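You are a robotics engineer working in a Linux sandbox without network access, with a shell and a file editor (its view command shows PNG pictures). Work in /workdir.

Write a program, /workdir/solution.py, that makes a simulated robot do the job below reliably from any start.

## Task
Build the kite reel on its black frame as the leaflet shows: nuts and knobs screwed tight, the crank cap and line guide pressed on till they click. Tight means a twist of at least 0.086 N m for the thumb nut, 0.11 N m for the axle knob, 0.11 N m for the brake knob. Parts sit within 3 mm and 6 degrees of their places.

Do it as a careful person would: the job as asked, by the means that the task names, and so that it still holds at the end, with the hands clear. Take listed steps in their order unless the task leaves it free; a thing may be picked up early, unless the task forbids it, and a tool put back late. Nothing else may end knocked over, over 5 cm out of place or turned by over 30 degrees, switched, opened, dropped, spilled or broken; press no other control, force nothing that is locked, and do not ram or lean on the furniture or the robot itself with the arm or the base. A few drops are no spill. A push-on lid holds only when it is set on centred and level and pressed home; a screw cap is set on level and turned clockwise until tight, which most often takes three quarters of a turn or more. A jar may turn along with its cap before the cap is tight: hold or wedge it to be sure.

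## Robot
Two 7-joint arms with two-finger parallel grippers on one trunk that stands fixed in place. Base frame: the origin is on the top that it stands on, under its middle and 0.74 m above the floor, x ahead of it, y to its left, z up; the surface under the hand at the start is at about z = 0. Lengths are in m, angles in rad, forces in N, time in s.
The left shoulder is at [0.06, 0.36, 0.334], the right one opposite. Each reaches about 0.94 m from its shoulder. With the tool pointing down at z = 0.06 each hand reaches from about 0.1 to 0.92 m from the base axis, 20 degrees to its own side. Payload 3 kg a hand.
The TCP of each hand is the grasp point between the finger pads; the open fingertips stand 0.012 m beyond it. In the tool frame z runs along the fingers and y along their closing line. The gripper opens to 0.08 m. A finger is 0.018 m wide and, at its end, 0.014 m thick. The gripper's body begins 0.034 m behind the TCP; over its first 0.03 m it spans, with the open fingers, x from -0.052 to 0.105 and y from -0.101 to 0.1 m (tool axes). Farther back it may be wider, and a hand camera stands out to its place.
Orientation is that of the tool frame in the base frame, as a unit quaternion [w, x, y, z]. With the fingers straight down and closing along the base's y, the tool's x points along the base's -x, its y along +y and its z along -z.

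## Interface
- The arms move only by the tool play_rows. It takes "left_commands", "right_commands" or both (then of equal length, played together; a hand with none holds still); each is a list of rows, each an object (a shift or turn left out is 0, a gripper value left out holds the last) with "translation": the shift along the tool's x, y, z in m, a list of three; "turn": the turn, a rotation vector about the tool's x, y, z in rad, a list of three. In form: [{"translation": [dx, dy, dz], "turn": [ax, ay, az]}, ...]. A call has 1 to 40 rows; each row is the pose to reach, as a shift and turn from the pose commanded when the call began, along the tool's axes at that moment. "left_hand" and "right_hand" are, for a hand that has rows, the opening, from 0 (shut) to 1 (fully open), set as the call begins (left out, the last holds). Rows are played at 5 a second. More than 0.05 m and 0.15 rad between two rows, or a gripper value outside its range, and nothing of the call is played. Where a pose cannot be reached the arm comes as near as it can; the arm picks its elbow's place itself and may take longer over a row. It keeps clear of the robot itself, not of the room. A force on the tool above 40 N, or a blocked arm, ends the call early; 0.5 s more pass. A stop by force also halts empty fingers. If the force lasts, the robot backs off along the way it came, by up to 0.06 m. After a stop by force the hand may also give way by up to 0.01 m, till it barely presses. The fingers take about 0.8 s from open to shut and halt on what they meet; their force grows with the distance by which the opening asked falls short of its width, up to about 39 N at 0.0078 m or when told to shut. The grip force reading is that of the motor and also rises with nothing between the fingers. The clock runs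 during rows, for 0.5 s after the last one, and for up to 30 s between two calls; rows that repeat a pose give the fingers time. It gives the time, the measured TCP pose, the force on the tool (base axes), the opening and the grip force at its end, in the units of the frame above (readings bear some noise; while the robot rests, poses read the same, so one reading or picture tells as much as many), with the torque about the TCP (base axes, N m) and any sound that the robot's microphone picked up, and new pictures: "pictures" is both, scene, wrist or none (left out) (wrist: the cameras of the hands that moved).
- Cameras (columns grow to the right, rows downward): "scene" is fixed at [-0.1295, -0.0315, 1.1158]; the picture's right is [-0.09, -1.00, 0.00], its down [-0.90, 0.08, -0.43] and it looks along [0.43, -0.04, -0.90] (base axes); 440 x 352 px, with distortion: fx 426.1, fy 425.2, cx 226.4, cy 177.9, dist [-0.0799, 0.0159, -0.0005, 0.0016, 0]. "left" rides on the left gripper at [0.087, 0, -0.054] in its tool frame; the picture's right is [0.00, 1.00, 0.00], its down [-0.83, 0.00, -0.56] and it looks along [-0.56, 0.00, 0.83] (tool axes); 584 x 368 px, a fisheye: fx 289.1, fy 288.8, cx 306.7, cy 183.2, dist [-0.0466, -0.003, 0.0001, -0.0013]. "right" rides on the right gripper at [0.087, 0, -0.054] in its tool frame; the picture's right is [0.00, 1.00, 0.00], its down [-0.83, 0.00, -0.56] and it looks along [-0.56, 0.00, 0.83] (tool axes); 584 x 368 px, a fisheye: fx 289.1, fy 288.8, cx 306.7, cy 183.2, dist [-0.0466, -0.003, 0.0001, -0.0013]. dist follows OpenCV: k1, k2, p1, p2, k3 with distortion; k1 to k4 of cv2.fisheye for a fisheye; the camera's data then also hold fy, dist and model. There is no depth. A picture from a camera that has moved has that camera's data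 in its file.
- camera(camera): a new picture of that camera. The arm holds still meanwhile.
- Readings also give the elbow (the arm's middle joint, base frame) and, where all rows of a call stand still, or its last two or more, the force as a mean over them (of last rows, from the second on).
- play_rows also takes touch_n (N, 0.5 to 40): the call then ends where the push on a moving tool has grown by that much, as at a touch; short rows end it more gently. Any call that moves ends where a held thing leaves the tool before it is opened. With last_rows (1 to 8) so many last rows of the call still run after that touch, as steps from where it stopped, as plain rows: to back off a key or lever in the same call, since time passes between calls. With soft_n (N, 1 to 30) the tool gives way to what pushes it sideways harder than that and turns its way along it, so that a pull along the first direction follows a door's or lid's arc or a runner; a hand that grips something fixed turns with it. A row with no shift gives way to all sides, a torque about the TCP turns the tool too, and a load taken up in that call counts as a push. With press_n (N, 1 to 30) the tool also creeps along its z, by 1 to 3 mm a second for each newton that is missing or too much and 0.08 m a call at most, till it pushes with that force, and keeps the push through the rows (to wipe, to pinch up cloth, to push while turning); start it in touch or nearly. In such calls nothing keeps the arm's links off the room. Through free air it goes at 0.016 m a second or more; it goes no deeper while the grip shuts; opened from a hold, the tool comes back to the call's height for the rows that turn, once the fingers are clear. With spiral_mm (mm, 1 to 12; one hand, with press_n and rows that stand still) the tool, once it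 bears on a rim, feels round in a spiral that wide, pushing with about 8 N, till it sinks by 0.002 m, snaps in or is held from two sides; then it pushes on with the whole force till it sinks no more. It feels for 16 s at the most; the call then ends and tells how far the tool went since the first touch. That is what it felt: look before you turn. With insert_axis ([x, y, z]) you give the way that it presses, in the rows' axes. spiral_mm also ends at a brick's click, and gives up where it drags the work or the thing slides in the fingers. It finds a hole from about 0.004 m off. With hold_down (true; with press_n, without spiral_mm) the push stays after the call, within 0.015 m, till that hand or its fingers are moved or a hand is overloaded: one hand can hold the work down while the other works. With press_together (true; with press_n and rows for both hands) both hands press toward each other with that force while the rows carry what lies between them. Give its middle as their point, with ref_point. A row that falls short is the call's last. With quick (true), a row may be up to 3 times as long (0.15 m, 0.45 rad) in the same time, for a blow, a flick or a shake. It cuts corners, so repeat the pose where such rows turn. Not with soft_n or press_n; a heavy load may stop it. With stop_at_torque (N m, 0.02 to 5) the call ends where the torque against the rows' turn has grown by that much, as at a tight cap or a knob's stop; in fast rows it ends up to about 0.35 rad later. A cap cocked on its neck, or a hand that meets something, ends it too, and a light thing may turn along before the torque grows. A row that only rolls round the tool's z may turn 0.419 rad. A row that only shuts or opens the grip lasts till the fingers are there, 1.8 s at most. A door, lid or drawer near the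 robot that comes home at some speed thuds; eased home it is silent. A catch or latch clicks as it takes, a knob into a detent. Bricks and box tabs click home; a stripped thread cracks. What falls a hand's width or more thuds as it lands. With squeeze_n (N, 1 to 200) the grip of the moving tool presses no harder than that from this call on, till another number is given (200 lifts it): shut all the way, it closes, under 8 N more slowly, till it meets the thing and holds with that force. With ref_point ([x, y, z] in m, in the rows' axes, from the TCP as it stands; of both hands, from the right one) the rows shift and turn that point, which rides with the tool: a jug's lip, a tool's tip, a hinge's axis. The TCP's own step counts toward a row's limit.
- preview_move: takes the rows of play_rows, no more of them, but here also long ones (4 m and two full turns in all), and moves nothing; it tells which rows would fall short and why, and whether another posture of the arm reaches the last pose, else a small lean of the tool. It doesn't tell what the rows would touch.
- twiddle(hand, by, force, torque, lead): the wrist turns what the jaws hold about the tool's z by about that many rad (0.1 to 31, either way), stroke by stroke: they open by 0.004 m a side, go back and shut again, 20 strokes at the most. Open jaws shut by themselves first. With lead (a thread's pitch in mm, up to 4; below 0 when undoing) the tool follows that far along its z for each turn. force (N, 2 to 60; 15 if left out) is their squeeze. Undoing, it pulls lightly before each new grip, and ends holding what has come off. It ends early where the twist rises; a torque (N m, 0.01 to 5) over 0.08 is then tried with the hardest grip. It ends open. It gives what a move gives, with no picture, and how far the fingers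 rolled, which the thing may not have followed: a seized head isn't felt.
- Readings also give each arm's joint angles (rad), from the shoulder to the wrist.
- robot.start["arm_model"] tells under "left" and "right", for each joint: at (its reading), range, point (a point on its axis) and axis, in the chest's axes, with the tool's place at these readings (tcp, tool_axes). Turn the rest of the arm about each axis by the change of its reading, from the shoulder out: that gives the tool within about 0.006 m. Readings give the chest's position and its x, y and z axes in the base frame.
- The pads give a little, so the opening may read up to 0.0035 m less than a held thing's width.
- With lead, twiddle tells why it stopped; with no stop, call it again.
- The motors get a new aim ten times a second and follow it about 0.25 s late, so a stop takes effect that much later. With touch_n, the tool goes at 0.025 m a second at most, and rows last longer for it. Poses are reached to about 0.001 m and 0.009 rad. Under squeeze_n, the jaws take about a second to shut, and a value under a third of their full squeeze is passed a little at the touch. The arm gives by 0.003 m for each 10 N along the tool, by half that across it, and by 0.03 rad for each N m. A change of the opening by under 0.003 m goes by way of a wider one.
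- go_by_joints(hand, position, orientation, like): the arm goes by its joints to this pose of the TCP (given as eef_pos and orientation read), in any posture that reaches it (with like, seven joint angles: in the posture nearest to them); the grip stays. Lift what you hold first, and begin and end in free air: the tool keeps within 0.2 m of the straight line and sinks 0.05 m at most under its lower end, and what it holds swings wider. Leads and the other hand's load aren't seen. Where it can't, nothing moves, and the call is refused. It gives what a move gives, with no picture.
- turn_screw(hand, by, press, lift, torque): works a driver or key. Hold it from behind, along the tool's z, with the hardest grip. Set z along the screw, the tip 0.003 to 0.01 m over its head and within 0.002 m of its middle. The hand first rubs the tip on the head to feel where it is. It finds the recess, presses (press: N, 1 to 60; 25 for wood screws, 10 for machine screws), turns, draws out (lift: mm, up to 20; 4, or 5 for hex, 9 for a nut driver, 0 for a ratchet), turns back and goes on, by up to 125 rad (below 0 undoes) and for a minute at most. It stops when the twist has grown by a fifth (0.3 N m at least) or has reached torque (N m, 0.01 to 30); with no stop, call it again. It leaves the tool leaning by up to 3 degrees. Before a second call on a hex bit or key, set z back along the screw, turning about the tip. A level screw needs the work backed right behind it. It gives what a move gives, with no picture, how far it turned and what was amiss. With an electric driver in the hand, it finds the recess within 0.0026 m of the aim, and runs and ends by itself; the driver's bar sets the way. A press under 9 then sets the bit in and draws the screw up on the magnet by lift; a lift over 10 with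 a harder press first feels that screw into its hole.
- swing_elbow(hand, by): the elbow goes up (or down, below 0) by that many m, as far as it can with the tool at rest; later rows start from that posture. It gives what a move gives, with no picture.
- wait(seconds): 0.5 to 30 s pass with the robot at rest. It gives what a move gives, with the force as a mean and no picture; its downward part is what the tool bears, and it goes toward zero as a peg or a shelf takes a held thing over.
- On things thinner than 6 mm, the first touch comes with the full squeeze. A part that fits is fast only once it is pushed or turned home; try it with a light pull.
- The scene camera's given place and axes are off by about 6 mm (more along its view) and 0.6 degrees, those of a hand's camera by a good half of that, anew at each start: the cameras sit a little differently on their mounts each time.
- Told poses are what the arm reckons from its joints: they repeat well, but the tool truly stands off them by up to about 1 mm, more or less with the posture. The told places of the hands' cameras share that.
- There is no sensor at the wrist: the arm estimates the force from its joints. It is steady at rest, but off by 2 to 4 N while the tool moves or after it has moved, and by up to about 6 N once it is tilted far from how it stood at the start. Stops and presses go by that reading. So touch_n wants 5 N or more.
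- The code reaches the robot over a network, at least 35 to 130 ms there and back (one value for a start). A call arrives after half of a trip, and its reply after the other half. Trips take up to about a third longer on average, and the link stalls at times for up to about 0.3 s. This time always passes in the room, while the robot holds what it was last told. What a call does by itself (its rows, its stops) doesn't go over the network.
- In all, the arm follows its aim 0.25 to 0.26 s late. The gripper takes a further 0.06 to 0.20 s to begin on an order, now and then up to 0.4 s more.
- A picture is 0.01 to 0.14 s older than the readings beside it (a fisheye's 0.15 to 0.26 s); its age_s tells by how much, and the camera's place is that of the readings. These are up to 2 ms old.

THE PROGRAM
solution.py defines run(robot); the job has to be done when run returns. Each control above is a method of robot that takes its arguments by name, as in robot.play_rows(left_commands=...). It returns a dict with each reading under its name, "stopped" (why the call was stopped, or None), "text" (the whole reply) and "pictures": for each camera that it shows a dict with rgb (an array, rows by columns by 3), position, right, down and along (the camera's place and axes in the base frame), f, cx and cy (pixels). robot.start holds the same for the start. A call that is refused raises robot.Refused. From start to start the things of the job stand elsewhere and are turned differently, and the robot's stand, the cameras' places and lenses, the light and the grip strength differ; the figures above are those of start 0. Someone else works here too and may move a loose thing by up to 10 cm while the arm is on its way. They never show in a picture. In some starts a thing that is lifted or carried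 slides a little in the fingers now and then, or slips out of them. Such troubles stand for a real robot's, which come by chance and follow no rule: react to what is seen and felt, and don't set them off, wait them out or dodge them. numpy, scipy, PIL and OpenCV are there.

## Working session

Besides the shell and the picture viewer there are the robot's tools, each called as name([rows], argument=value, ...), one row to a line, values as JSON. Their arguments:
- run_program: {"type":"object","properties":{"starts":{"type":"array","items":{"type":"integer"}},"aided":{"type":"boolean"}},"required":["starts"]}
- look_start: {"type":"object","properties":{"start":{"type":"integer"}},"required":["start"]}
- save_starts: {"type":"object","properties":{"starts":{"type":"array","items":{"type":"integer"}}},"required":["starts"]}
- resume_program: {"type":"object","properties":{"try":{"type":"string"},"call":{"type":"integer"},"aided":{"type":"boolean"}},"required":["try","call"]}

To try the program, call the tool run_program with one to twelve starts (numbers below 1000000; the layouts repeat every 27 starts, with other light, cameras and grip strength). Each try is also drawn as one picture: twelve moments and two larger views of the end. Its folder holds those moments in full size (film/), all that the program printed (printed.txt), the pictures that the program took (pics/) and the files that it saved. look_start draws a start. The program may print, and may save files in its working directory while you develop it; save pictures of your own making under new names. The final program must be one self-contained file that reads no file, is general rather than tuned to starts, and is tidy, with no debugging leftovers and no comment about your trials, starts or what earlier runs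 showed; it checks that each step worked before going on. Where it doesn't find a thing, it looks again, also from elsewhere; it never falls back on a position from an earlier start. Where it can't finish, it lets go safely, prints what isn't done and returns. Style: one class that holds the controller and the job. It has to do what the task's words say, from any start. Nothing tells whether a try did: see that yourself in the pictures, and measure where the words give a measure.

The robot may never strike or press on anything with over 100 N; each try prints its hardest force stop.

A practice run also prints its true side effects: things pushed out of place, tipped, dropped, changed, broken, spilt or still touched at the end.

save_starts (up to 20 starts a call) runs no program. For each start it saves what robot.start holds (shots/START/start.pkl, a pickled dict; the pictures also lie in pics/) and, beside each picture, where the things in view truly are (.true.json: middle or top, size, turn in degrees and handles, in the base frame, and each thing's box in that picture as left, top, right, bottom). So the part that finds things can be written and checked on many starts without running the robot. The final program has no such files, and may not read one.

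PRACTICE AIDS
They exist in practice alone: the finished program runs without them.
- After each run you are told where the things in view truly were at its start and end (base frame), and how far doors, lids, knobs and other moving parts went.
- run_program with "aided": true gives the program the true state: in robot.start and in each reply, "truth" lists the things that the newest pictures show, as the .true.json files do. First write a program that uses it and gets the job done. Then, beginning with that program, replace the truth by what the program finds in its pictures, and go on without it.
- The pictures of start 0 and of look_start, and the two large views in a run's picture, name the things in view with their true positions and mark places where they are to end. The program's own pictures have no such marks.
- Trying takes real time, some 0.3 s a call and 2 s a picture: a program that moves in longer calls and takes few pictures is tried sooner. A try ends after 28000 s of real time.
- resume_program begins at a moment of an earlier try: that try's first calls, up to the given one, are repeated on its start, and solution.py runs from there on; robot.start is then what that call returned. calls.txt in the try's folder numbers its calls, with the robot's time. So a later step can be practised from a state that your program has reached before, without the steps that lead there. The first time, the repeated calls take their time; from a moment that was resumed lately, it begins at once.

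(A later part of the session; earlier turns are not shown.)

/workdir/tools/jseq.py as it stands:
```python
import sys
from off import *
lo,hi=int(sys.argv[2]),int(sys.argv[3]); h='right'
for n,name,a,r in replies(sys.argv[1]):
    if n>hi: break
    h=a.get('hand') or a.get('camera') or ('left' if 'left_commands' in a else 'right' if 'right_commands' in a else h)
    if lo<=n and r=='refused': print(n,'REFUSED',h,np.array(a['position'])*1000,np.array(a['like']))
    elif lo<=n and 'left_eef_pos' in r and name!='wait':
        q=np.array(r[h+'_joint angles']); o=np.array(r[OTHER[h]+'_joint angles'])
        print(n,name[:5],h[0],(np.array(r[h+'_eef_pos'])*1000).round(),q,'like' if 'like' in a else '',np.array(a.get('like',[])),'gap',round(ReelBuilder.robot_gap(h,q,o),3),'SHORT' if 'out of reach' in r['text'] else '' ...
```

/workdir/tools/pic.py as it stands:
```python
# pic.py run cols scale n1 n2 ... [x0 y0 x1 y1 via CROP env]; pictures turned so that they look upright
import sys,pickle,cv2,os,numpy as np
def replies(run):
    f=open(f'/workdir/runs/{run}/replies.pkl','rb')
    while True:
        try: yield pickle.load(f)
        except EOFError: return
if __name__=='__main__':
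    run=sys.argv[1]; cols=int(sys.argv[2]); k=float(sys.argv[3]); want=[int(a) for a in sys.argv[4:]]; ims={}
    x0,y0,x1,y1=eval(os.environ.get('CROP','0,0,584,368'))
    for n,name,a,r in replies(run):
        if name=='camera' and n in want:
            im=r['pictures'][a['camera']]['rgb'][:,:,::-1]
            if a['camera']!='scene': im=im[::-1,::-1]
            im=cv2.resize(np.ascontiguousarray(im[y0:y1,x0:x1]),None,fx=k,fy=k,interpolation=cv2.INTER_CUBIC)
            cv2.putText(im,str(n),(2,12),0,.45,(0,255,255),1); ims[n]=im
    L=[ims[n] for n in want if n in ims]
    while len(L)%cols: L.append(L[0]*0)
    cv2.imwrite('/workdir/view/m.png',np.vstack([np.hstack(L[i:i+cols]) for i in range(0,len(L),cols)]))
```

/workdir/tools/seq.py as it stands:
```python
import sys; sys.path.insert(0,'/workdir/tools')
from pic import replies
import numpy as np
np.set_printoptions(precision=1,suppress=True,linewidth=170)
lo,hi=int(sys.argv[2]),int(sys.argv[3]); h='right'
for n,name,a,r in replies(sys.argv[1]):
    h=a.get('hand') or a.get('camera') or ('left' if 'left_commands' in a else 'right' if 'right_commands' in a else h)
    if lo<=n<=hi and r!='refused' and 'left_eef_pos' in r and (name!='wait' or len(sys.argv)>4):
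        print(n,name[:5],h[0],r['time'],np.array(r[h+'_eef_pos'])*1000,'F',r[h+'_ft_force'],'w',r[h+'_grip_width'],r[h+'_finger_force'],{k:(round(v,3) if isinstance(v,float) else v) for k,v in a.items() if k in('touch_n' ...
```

```bash
cd /workdir; for s in 15 24; do echo "-- $s"; grep -E 'STATE|!!|== |twiddle|heard|fitted (thumb|axle|brake)' runs/029_start$s/log.txt | sed 's/ #[0-9]* t.*//; s/flange None frame//; s/, /,/g' | cut -c1-330; done
```

```text
-- 15
== step 0 spacer
== step 1 studded flange
== step 0.046 bearing
== step 3 spool
== step 4 crank flange
== step 6 thumb nut
  fitted thumb nut [315.81   5.2   69.41] ([0.316,0.005,0.077],[0.069,0.086],62.0,0)
  STATE begin ([0.316,0.005,0.077],62.0) flange -89.0 frame ([0.335,-0.007,0.048],0)
  STATE after 36.0 ([0.315,0.005,0.073],169.0) flange -92.0 frame ([0.335,-0.008,0.048],0)
  STATE sq4 ([-2,1,0],3.7) ([0.315,0.004,0.073],137.0) flange -91.0 frame ([0.335,-0.008,0.048],0)
  STATE sq4 ([1,-8,-7],4.2) ([0.315,0.004,0.072],103.0) flange -91.0 frame ([0.335,-0.008,0.048],0)
  STATE sq4 ([16,0,0],3.8) ([0.315,0.005,0.072],77.0) flange -92.0 frame ([0.335,-0.008,0.048],0)
  STATE sq4 ([10,13,4],4.2) ([0.315,0.004,0.072],72.0) flange -92.0 frame ([0.335,-0.008,0.048],0)
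  STATE sq4 ([13,14,13],3.9) ([0.315,0.004,0.072],70.0) flange -91.0 frame ([0.335,-0.008,0.048],0)
  STATE sq6 [([0,7,17,13],5.6),([9,11,17,12],6.1)] ([0.315,0.006,0.072],62.0) flange -93.0 frame ([0.335,-0.008,0.048],0)
  STATE sq9 [([13,11,10,3],9.1),([6,9,11,8],8.7)] ([0.316,0.005,0.072],56.0) flange -91.0 frame ([0.335,-0.008,0.048],0)
  STATE sq12 [([2,15,15,8],12.7),([17,17,21,3],12.5)] ([0.314,0.006,0.072],38.0) flange -94.0 frame ([0.335,-0.008,0.048],0)
  STATE sq16 [([8,11,22,9],14.8),([8,16,15,5],14.6)] ([0.314,0.006,0.072],32.0) flange -94.0 frame ([0.335,-0.008,0.048],0)
  STATE sq20 [([8,28,14,-2],20.5),([6,17,24,12],21.4)] ([0.313,0.007,0.072],11.0) flange -95.0 frame ([0.335,-0.007,0.048],0)
  STATE undo 3 ([13,13,15,13],2.6) ([0.317,0.005,0.072],18.0) flange -88.0 frame ([0.335,-0.007,0.048],0)
  STATE undo 5 ([12,5,8,8],5.3) ([0.317,0.005,0.072],20.0) flange -86.0 frame ([0.335,-0.006,0.048],0)
  STATE undo 8 ([11,1,-4,4],8.2) ([0.316,0.005,0.072],19.0) flange -87.0 frame ([0.335,-0.006,0.048],0)
  STATE undo 11 ([9,2,-1,9],10.5) ([0.318,0.004,0.072],22.0) flange -84.0 frame ([0.335,-0.007,0.048],0)
  STATE undo 14 ([19,7,-4,2],12.2) ([0.319,0.004,0.072],22.0) flange -84.0 frame ([0.335,-0.007,0.048],0)
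  STATE undo 18 ([0,-6,-6,9],15.3) ([0.32,0.003,0.072],25.0) flange -82.0 frame ([0.335,-0.007,0.048],0)
  STATE undo 24 ([15,-9,-20,-8],21.1) ([0.321,0.003,0.072],26.0) flange -81.0 frame ([0.335,-0.007,0.048],0)
  STATE undo 200 ([5,-4,-15,-1],20.7) ([0.321,0.003,0.072],26.0) flange -82.0 frame ([0.335,-0.007,0.048],0)
  STATE again sq12 [([-1,5,9,17,4,15,16,7],12.6),([8,18,7,21,25,23,14,7],12.5)] ([0.315,0.007,0.072],15.0) flange -92.0 frame ([0.335,-0.007,0.048],0)
  STATE again sq26 [([5,16,5,14,17,21,15,0],21.2),([4,19,7,11,23,33,14,-2],20.6)] ([0.313,0.007,0.072],9.0) flange -95.0 frame ([0.335,-0.007,0.048],0)
  STATE again sq200 [([4,15,15,8,17,24,28,8],20.7),([2,17,26,20,26,31,29,12],20.9)] ([0.313,0.007,0.072],8.0) flange -94.0 frame ([0.335,-0.007,0.048],0)
  fitted thumb nut [313.07   7.15  63.38] ([0.313,0.007,0.072],[0.064,0.081],8.0,0)
-- 24
== step 12 brake knob
  fitted brake knob [ 335.36 -145.78   71.77] ([0.335,-0.146,0.083],[0.072,0.094],-18.0,0)
  STATE begin ([0.335,-0.146,0.083],-18.0) flange -17.0 frame ([0.335,-0.107,0.048],0)
  STATE after 36.00000000000001 ([0.335,-0.146,0.077],83.0) flange -17.0 frame ([0.335,-0.107,0.048],0)
  STATE sq4 ([-17,-7,1],3.5) ([0.335,-0.146,0.077],50.0) flange -17.0 frame ([0.335,-0.107,0.048],0)
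  STATE sq4 ([-8,-7,-4],5.4) ([0.335,-0.146,0.077],15.0) flange -17.0 frame ([0.335,-0.107,0.048],0)
  STATE sq4 ([0,-4,-3],4.1) ([0.335,-0.146,0.077],3.0) flange -17.0 frame ([0.335,-0.107,0.048],0)
  STATE sq4 ([-15,-13,-10],3.0) ([0.335,-0.146,0.077],-6.0) flange -17.0 frame ([0.335,-0.107,0.048],0)
  STATE sq4 ([-4,-16,-19],4.8) ([0.335,-0.146,0.077],-7.0) flange -17.0 frame ([0.335,-0.107,0.048],0)
  STATE sq6 [([-7,-13,-15,-18],4.9),([-6,-19,0,3],4.3)] ([0.335,-0.146,0.077],-7.0) flange -17.0 frame ([0.335,-0.107,0.048],0)
  STATE sq9 [([-13,-5,-6,-7],9.9),([-11,9,-10,-8],11.3)] ([0.335,-0.146,0.077],-12.0) flange -17.0 frame ([0.335,-0.107,0.048],0)
  STATE sq12 [([-22,-8,-3,-7],11.7),([-13,-2,0,-5],11.1)] ([0.335,-0.146,0.077],-13.0) flange -17.0 frame ([0.335,-0.107,0.048],0)
  STATE sq16 [([3,7,5,1],15.1),([-7,2,-8,-9],15.0)] ([0.335,-0.146,0.077],-18.0) flange -17.0 frame ([0.335,-0.107,0.048],0)
  STATE sq20 [([-15,-1,7,-13],19.5),([0,-8,6,-11],19.2)] ([0.335,-0.146,0.077],-18.0) flange -17.0 frame ([0.335,-0.107,0.048],0)
  STATE undo 3 ([-11,-16,-15,-13],5.3) ([0.335,-0.146,0.077],-16.0) flange -17.0 frame ([0.335,-0.107,0.048],0)
  STATE undo 5 ([-5,-7,-23,-21],4.7) ([0.335,-0.146,0.077],-16.0) flange -17.0 frame ([0.335,-0.107,0.048],0)
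  STATE undo 8 ([-8,0,-2,-4],7.5) ([0.335,-0.147,0.077],-16.0) flange -17.0 frame ([0.335,-0.108,0.048],0)
  STATE undo 11 ([-9,-3,-11,-10],12.2) ([0.335,-0.146,0.077],1.0) flange -17.0 frame ([0.335,-0.107,0.048],0)
  
  STATE twiddled ([0.335,-0.146,0.077],-17.0) flange -17.0 frame ([0.335,-0.107,0.048],0)
  STATE undo 3 ([-8,-8,-10,-13],5.2) ([0.335,-0.146,0.077],-17.0) flange -17.0 frame ([0.335,-0.107,0.048],0)
  STATE undo 5 ([2,-7,-11,-10],6.5) ([0.335,-0.146,0.077],-17.0) flange -17.0 frame ([0.335,-0.107,0.048],0)
  STATE undo 8 ([1,-15,-18,-10],9.1) ([0.335,-0.146,0.077],-17.0) flange -17.0 frame ([0.335,-0.107,0.048],0)
  STATE undo 11 ([-23,-7,-11,-12],9.0) ([0.335,-0.146,0.077],-17.0) flange -17.0 frame ([0.335,-0.107,0.048],0)
  STATE undo 14 ([-7,-9,-14,-11],14.2) ([0.335,-0.146,0.077],-13.0) flange -17.0 frame ([0.335,-0.107,0.048],0)
  STATE undo 18 ([-4,-9,-5,-9],16.9) ([0.335,-0.146,0.077],3.0) flange -17.0 frame ([0.335,-0.107,0.048],0)
  STATE again sq12 [([-8,-2,12,17,11,17,9,-1],13.0),([-10,3,-1,0,3,5,-2,-7],13.3)] ([0.335,-0.146,0.077],-18.0) flange -17.0 frame ([0.335,-0.107,0.048],0)
  STATE again sq26 [([-16,4,-1,-13,14,17,15,-4],23.9),([-13,11,11,-1,16,19,17,-5],27.3)] ([0.335,-0.146,0.077],-18.0) flange -17.0 frame ([0.335,-0.107,0.048],0)
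  STATE again sq200 [([-8,41,27,9,40,42,28,-12],43.2),([5,33,23,7,40,46,35,-12],43.2)] ([0.335,-0.146,0.077],-18.0) flange -17.0 frame ([0.335,-0.107,0.048],0)
  fitted brake knob [ 334.37 -145.49   66.11] ([0.335,-0.146,0.077],[0.066,0.088],-18.0,0)
== step 9 axle knob
!! Trying again: the axle knob is no longer where it was. File "solution.py",line 1150,in pick
== step 9 axle knob
  fitted axle knob [335.13 -59.83  84.34] ([0.335,-0.06,0.094],[0.084,0.104],-6.0,0)
  STATE begin ([0.335,-0.06,0.094],-6.0) flange -17.0 frame ([0.335,-0.107,0.048],0)
  STATE after 36.00000000000001 ([0.335,-0.06,0.088],90.0) flange -17.0 frame ([0.335,-0.107,0.048],0)
  STATE sq4 ([-13,-12,-15],5.8) ([0.335,-0.06,0.088],56.0) flange -17.0 frame ([0.335,-0.107,0.048],0)
  STATE sq4 ([-11,-5,-8],6.8) ([0.335,-0.06,0.088],21.0) flange -17.0 frame ([0.335,-0.107,0.048],0)
  STATE sq4 ([3,-12,-16],5.2) ([0.335,-0.06,0.088],8.0) flange -17.0 frame ([0.335,-0.107,0.048],0)
  STATE sq4 ([-8,-7,-7],1.5) ([0.335,-0.06,0.088],-1.0) flange -17.0 frame ([0.335,-0.107,0.048],0)
  STATE sq4 ([-13,-1,-3],4.4) ([0.335,-0.06,0.088],-2.0) flange -17.0 frame ([0.335,-0.107,0.048],0)
  STATE sq6 [([-5,9,-5,-6],3.0),([-16,-7,-8,-13],5.1)] ([0.335,-0.06,0.088],-3.0) flange -17.0 frame ([0.335,-0.107,0.048],0)
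  STATE sq9 [([-9,6,-10,-4],9.5),([-21,-8,-16,-19],7.4)] ([0.335,-0.06,0.088],-6.0) flange -17.0 frame ([0.335,-0.107,0.048],0)
  STATE sq12 [([0,1,-9,-8],11.0),([-4,7,5,6],10.9)] ([0.335,-0.06,0.088],-6.0) flange -17.0 frame ([0.335,-0.107,0.048],0)
  STATE sq16 [([-8,-7,-6,-2],13.3),([-14,-2,-4,-4],13.0)] ([0.335,-0.06,0.088],-6.0) flange -17.0 frame ([0.335,-0.107,0.048],0)
  STATE sq20 [([-1,16,3,-1],16.7),([-3,22,-8,-5],17.8)] ([0.335,-0.06,0.088],-6.0) flange -17.0 frame ([0.335,-0.107,0.048],0)
  STATE undo 3 ([-6,1,-7,-1],3.2) ([0.335,-0.06,0.088],-6.0) flange -17.0 frame ([0.335,-0.107,0.048],0)
  STATE undo 5 ([8,-10,-15,-13],3.9) ([0.335,-0.06,0.088],-6.0) flange -17.0 frame ([0.335,-0.107,0.048],0)
  STATE undo 8 ([2,-2,0,0],10.0) ([0.335,-0.06,0.088],29.0) flange -17.0 frame ([0.335,-0.107,0.048],0)
  
  STATE twiddled ([0.335,-0.06,0.088],-6.0) flange -17.0 frame ([0.335,-0.107,0.048],0)
  STATE undo 3 ([-9,-11,-17,-12],3.2) ([0.335,-0.06,0.088],-6.0) flange -17.0 frame ([0.335,-0.107,0.048],0)
  STATE undo 5 ([-12,-15,-25,-18],6.5) ([0.335,-0.06,0.088],-5.0) flange -17.0 frame ([0.335,-0.107,0.048],0)
  STATE undo 8 ([-3,-14,-20,-19],10.2) ([0.335,-0.06,0.088],30.0) flange -17.0 frame ([0.335,-0.107,0.048],0)
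  STATE again sq12 [([-20,-2,-17,-14,-11,5,18,0],10.2),([-5,5,3,8,2,6,10,1],12.1)] ([0.335,-0.06,0.088],-6.0) flange -17.0 frame ([0.335,-0.107,0.048],0)
  STATE again sq26 [([-16,-10,31,17,13,-12,1,-3],23.5),([-6,-8,23,20,19,7,-8,-16],22.8)] ([0.335,-0.06,0.088],-6.0) flange -17.0 frame ([0.335,-0.107,0.048],0)
  STATE again sq200 [([-1,20,52,46,35,23,19,-4],43.6),([-21,8,50,50,58,38,22,3],43.4)] ([0.335,-0.06,0.088],-6.0) flange -17.0 frame ([0.335,-0.107,0.048],0)
  fitted axle knob [334.83 -59.25  78.04] ([0.335,-0.06,0.088],[0.078,0.098],-6.0,0)
```

```bash
cd /workdir; grep -E 'DROP|VIEWS|!!|Error' runs/029_start1/log.txt | cut -c1-200; echo; cat runs/029_start14/log.txt | cut -c1-250 | head -40
```

```text
!! no travel
!! no travel
!! no travel
DROP line guide (np.float64(0.024), [0.461, -0.284, 0.164], [0.012, 0.022, 0.04], 0.0, 5) #236 t327 r297
!! the line guide is no longer where it was
!! no travel
!! no travel
!! no travel
!! the right arm finds no way to its goal
!! the right arm finds no way to its goal
!! the right arm finds no way to its goal
DROP brake knob (np.float64(0.0), [0.46, -0.28, 0.011], [0.04, 0.04, 0.022], -11.0, 0) #398 t556 r552
!! no travel
!! no travel
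!! no travel
!! no travel
!! no travel
!! no travel
!! no travel
!! no travel
DROP spool (np.float64(0.032), [0.472, 0.411, 0.013], [0.116, 0.114, 0.026], 101.0, 0) #684 t905 r931
!! no travel
!! no travel
!! the bearing is no longer where it was
DROP crank flange (np.float64(0.003), [0.379, -0.437, 0.023], [0.14, 0.14, 0.046], -44.0, 0) #798 t1061 r1078
!! no travel
    if not self.travel(hand, spot + 0.18 * UP, tool_axes(0.0)): raise RuntimeError('no travel')
RuntimeError: no travel
    log('!!', e); b.setbacks = 0; b.recover()
    raise RuntimeError(f"there is no room to set the {kind} down")
RuntimeError: there is no room to set the studded flange down

    fit calibrate [53] [-2.23 -1.72  5.59 -2.88] 0.79
    fit calibrate [57] [-0.22 -1.05  1.11  6.35] 0.45
    fit calibrate [62] [-0.97 -1.49  2.63  0.99] 0.6
    fit calibrate [67] [ 0.35 -1.46  1.98 -0.38] 0.52
    fit calibrate [72] [ 0.27  3.13  4.25 -3.47] 0.67
    fit calibrate [77] [1.04 0.07 2.64 3.45] 0.63
calibrated right [-1.07 -2.1   4.93 -0.76  0.46 -3.89] [284.11 189.45   0.     1.09   0.     0.  ] ([0.285, 0.143, 0.048], -90.0) #77 t119 r98
   REFUSED go_by_joints it found no way there; nothing moved
   REFUSED go_by_joints it found no way there; nothing moved
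   REFUSED go_by_joints it found no way there; nothing moved
   REFUSED go_by_joints it found no way there; nothing moved
   REFUSED go_by_joints it found no way there; nothing moved
   REFUSED go_by_joints it found no way there; nothing moved
   REFUSED go_by_joints it found no way there; nothing moved
   REFUSED go_by_joints it found no way there; nothing moved
    fit calibrate [94] [ 0.46  1.15 -4.78 -5.57] 0.74
Traceback (most recent call last):
  File "solution.py", line 1740, in run
    b.get_ready()
    ~~~~~~~~~~~^^
  File "solution.py", line 1588, in get_ready
    super().get_ready()
    ~~~~~~~~~~~~~~~~~^^
  File "solution.py", line 1417, in get_ready
    self.calibrate(hand)
    ~~~~~~~~~~~~~~^^^^^^
  File "solution.py", line 1585, in calibrate
    super().calibrate(hand); t = self.true('reel frame', self.frame)
    ~~~~~~~~~~~~~~~~~^^^^^^
  File "solution.py", line 1398, in calibrate
    raise RuntimeError(f"the {hand} camera does not see enough of the frame")
RuntimeError: the left camera does not see enough of the frame
```

```bash
cd /workdir/tools; export OMP_NUM_THREADS=1; python3 jseq.py 029_start14 76 103 | cut -c1-200; python3 refs.py 029_start14 029_start1 | head -12 | cut -c1-220; sed -n 17,50p ../runs/029_start1/log.txt | cut -c1-220
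```

```text
78 play_ r [284. 190. 170.] [ 1.11  0.35  0.07  2.05 -0.04  0.74 -1.93]  [] gap 0.092 
79 go_by r [ 501. -138.  285.] [ 0.41 -0.1   0.06  2.32 -0.01  0.93 -1.53] like [ 0.43 -0.11  0.04  2.32 -0.02  0.92 -1.53] gap 0.121 
80 go_by r [ 420. -449.  340.] [-0.25 -0.56  0.01  2.6   0.    1.1  -1.11] like [-0.25 -0.56  0.01  2.59  0.    1.1  -1.12] gap 0.109 
81 go_by r [ 270. -773.  407.] [-1.11 -0.3   0.01  2.2   0.    1.25 -0.3 ] like [-1.1  -0.3   0.    2.2   0.    1.24 -0.3 ] gap 0.12 
82 go_by l [283. 761. 424.] [-1.4  -0.31  0.45  2.16 -0.3   1.34  0.14] like [-1.36 -0.3   0.42  2.16 -0.31  1.34  0.15] gap 0.123 
83 go_by l [306. 625. 481.] [-0.34 -0.74 -0.15  2.42 -0.64  1.44  0.61] like [-0.33 -0.74 -0.16  2.42 -0.65  1.45  0.62] gap 0.103 
84 go_by l [372. 496. 363.] [ 0.64 -1.11 -0.7   2.69 -0.95  1.48  1.05] like [ 0.71 -1.17 -0.74  2.68 -0.99  1.55  1.08] gap 0.095 
84 REFUSED left [284.11 189.45 190.  ] [ 1.75 -1.6  -1.31  2.94 -1.32  1.65  1.55]
84 REFUSED left [284.11 189.45 190.  ] [ 1.75 -1.6  -1.31  2.94 -1.32  1.65  1.55]
85 go_by l [280.  50. 340.] [ 0.94 -0.53  0.02  2.57  0.    1.1   1.31] like [ 0.95 -0.53  0.    2.57  0.    1.1   1.3 ] gap 0.112 
86 go_by l [322. 206. 336.] [ 1.27 -1.02 -0.6   2.77 -0.6   1.33  1.38] like [ 1.35 -1.06 -0.65  2.75 -0.66  1.37  1.43] gap 0.105 
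86 REFUSED left [284.11 189.45 190.  ] [ 1.75 -1.6  -1.31  2.94 -1.32  1.65  1.55]
86 REFUSED left [284.11 189.45 190.  ] [ 1.75 -1.6  -1.31  2.94 -1.32  1.65  1.55]
86 REFUSED left [304.11 189.45 170.  ] [ 1.63 -1.07 -1.27  2.93 -1.17  1.15  1.4 ]
87 go_by l [280.  50. 340.] [ 0.96 -0.53 -0.01  2.57 -0.    1.1   1.4 ] like [ 0.95 -0.53  0.    2.57  0.    1.1   1.39] gap 0.113 
88 go_by l [342. 170. 300.] [ 1.32 -0.81 -0.66  2.75 -0.61  1.14  1.41] like [ 1.29 -0.8  -0.64  2.75 -0.59  1.12  1.4 ] gap 0.112 
88 REFUSED left [304.11 189.45 170.  ] [ 1.63 -1.07 -1.27  2.93 -1.17  1.15  1.4 ]
88 REFUSED left [304.11 189.45 170.  ] [ 1.63 -1.07 -1.27  2.93 -1.17  1.15  1.4 ]
89 go_by l [280.  50. 340.] [ 0.91 -0.52  0.04  2.57  0.02  1.1   1.39] like [ 0.95 -0.53  0.    2.57  0.    1.1   1.41] gap 0.113 
90 go_by l [342. 170. 300.] [ 1.31 -0.81 -0.66  2.75 -0.61  1.13  1.43] like [ 1.29 -0.8  -0.64  2.75 -0.59  1.12  1.41] gap 0.113 
90 REFUSED left [304.11 189.45 170.  ] [ 1.63 -1.07 -1.27  2.93 -1.17  1.15  1.4 ]
91 go_by l [294. 189. 170.] [ 0.51 -0.29  0.02  2.82  0.25  0.97  0.35] like [ 0.51 -0.29  0.02  2.82  0.25  0.97  0.35] gap 0.124 
92 play_ l [294. 190. 140.] [ 0.52 -0.19  0.02  2.83  0.27  0.87  0.33]  [] gap 0.127 
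start14 84 REF l [284. 189. 190.] end [134. 393.  79.  97.] way [134. 393.  79.  94.] [ 1.75 -1.6  -1.31  2.94 -1.32  1.65  1.55] from [ 0.6 -1.1 -0.7  2.7 -0.9  1.5]
start14 86 REF l [284. 189. 190.] end [134. 393.  79.  97.] way [134. 393.  79.  97.] [ 1.75 -1.6  -1.31  2.94 -1.32  1.65  1.55] from [ 1.3 -1.  -0.6  2.8 -0.6  1.3]
start14 86 REF l [304. 189. 170.] end [149. 404.  82. 112.] way [149. 404.  82. 105.] [ 1.63 -1.07 -1.27  2.93 -1.17  1.15  1.4 ] from [ 1.3 -1.  -0.6  2.8 -0.6  1.3]
start14 88 REF l [304. 189. 170.] end [149. 404.  82. 112.] way [149. 403.  82. 112.] [ 1.63 -1.07 -1.27  2.93 -1.17  1.15  1.4 ] from [ 1.3 -0.8 -0.7  2.7 -0.6  1.1]
start14 90 REF l [304. 189. 170.] end [149. 404.  82. 112.] way [149. 404.  82. 112.] [ 1.63 -1.07 -1.27  2.93 -1.17  1.15  1.4 ] from [ 1.3 -0.8 -0.7  2.7 -0.6  1.1]
least accepted 0
   _start1 357 r [203. 298. 170.] [ 41.  53. 382. 109.] [ 41.  53. 341. 109.]
   _start1 361 r [203. 298. 170.] [ 41.  53. 382. 109.] [ 41.  53. 382. 109.]
   _start1 365 r [203. 298. 170.] [ 41.  53. 382. 109.] [ 41.  53. 382. 109.]
   _start1 689 l [ 271. -274.  170.] [ 68.  96. 377. 117.] [ 68.  96. 328. 117.]
least accepted 1
   _start1 357 r [203. 298. 170.] [ 41.  53. 382. 109.] [ 41.  53. 341. 109.]
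    fit pick [119, 123] [0.02 0.45 0.81 0.  ] 0.96
   #130 play_rows {'touch_n': 10} [151.9  -8.7  30.9] F [-1.2, 0.8, -0.8] T [-0.03, -0.05, 0.13] w 0.0344 
    fit seen_in_hand [133] [ 0.44 -0.    0.    0.  ] 0.79
    in hand [-0.38 -0.14 29.98] (array([ 0.19, -0.48, 13.8 ]), 0)
  held [152.11  -8.48   0.     0.  ] ([0.152, -0.008, 0.017], 127.0) offset [ 0.16  0.   29.99] seen [-0.38 -0.14 29.98] w 0.0179 #135 t198 r170
!! no travel
 put aside #136 t200 r172
   #142 play_rows {'touch_n': 6} [180.  -39.5  30.8] F [1.0, -0.7, 1.6] T [0.16, -0.1, 0.12] w 0.0179 stopped in row 7 (left hand): TOUCH
  lower to -4.0 foot 0.8
 pick crank grip [180.   -40.     0.   260.75] left yaw 15 lean 0.0 open 0.034 #145 t212 r186
    fit pick [152, 156] [-0.52  0.02  0.49  0.  ] 0.95
   #158 play_rows {'touch_n': 10} [180.6 -38.1  30.3] F [-1.0, -1.0, 0.7] T [-0.02, -0.15, 0.19] w 0.0339 
    fit seen_in_hand [161] [-0.41  0.38  0.    0.  ] 0.62
    in hand [-0.31  0.22 29.81] (array([ 0.53,  0.2 , 13.3 ]), 1)
  held [180.31 -38.59   0.   260.75] ([0.18, -0.038, 0.017], 142.0) offset [ 0.36  0.   29.81] seen [-0.31  0.22 29.81] w 0.019 #163 t236 r205
!! no travel
 put aside #164 t238 r207
   #170 play_rows {'touch_n': 6} [179.9 -39.9  30.5] F [-1.3, -1.7, 0.3] T [0.24, -0.03, 0.04] w 0.019 stopped in row 7 (left hand): TOUCH
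  lower to -4.0 foot 0.7
 pick crank grip [180.   -40.     0.     2.12] left yaw 15 lean 0.0 open 0.034 #173 t250 r220
    fit pick [180, 184] [-0.1  -0.29  1.11  0.  ] 0.95
   #193 play_rows {'touch_n': 10} [179.1 -38.6  31.3] F [0.1, 1.5, 0.6] T [-0.21, 0.02, 0.02] w 0.0339 
    fit seen_in_hand [196] [-0.33  0.05  0.    0.  ] 0.86
    in hand [ 0.23  1.1  30.5 ] (array([ 0.94,  0.84, 14.61]), 1)
  held [178.99 -38.93   0.     2.12] ([0.178, -0.038, 0.017], 127.0) offset [ 0.18  0.   30.49] seen [ 0.23  1.1  30.5 ] w 0.0179 #198 t276 r243
!! no travel
 put aside #199 t278 r246
   #205 play_rows {'touch_n': 6} [180.6 -39.7  31.7] F [-0.1, -1.2, 1.1] T [0.23, -0.16, 0.09] w 0.0179 stopped in row 7 (left hand): TOUCH
  lower to -4.0 foot 1.2
 pick line guide [ 435.46  -56.41   -0.   2500.  ] right yaw 53 lean 0.0 open 0.036 #208 t290 r260
    fit pick [218, 222] [-0.59 -0.53  1.43 22.41] 0.76
   #225 play_rows {'touch_n': 10} [435.6 -59.5  26.5] F [-0.8, -0.5, 0.7] T [0.12, 0.02, -0.06] w 0.0356 
    fit seen_in_hand [228] [-0.46 -0.21  0.    0.  ] 0.53
    in hand [-0.24  0.82 25.07] (array([-0.87,  1.29,  6.49]), 2)
```

```bash
cd /workdir/tools; export OMP_NUM_THREADS=1; python3 seq.py 029_start1 224 240 w | cut -c1-200; python3 pic.py 029_start1 2 1 228 235
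```

```text
224 play_ r 311.5 [435.3 -59.8  70.4] F [0.4, -0.2, -0.8] w 0.0356 0.1 {} 
225 play_ r 313.9 [435.6 -59.5  26.5] F [-0.8, -0.5, 0.7] w 0.0356 0.1 {'touch_n': 10} 
226 play_ r 315.6 [435.6 -59.4  26.5] F [-1.4, -0.7, 0.4] w 0.0216 40.6 {'right_hand': 0.0} 
227 wait r 316.7 [435.6 -59.4  26.5] F [-1.5, -0.7, 0.5] w 0.0216 39.4 {} 
229 play_ r 318.2 [435.2 -59.7  46.8] F [-0.9, 0.4, -0.4] w 0.0216 39.5 {} 
230 play_ r 320.2 [434.9 -59.3 170. ] F [-0.3, -0.5, -0.3] w 0.0216 40.4 {} 
231 go_by r 321.8 [ 459.9 -260.4  179.9] F [-0.9, 0.2, -0.1] w 0.0216 39.7 {} 
232 play_ r 323.1 [ 460.1 -260.3  169.5] F [-0.4, -0.4, 0.6] w 0.0722 0.1 {'right_hand': 0.9} 
233 wait r 325.8 [ 460.1 -260.3  169.5] F [-0.2, -0.6, 0.6] w 0.0722 0.0 {} 
234 wait r 326.9 [ 460.1 -260.3  169.5] F [-0.2, -0.7, 0.4] w 0.0722 0.1 {} 
237 play_ l 329.5 [270.1 773.7 407.1] F [-1.0, 0.0, 0.1] w 0.0361 0.1 {'left_hand': 0.45} 
238 go_by r 332.1 [ 476.7 -549.7  280.2] F [-0.8, 0.7, 0.3] w 0.0722 0.0 {} 
239 go_by r 334.0 [ 270.2 -772.4  407.7] F [0.8, -0.7, -0.5] w 0.0722 0.1 {} 
240 go_by l 337.4 [598.5 342.2 382. ] F [-2.4, -0.6, 0.4] w 0.0361 0.0 {} 
```

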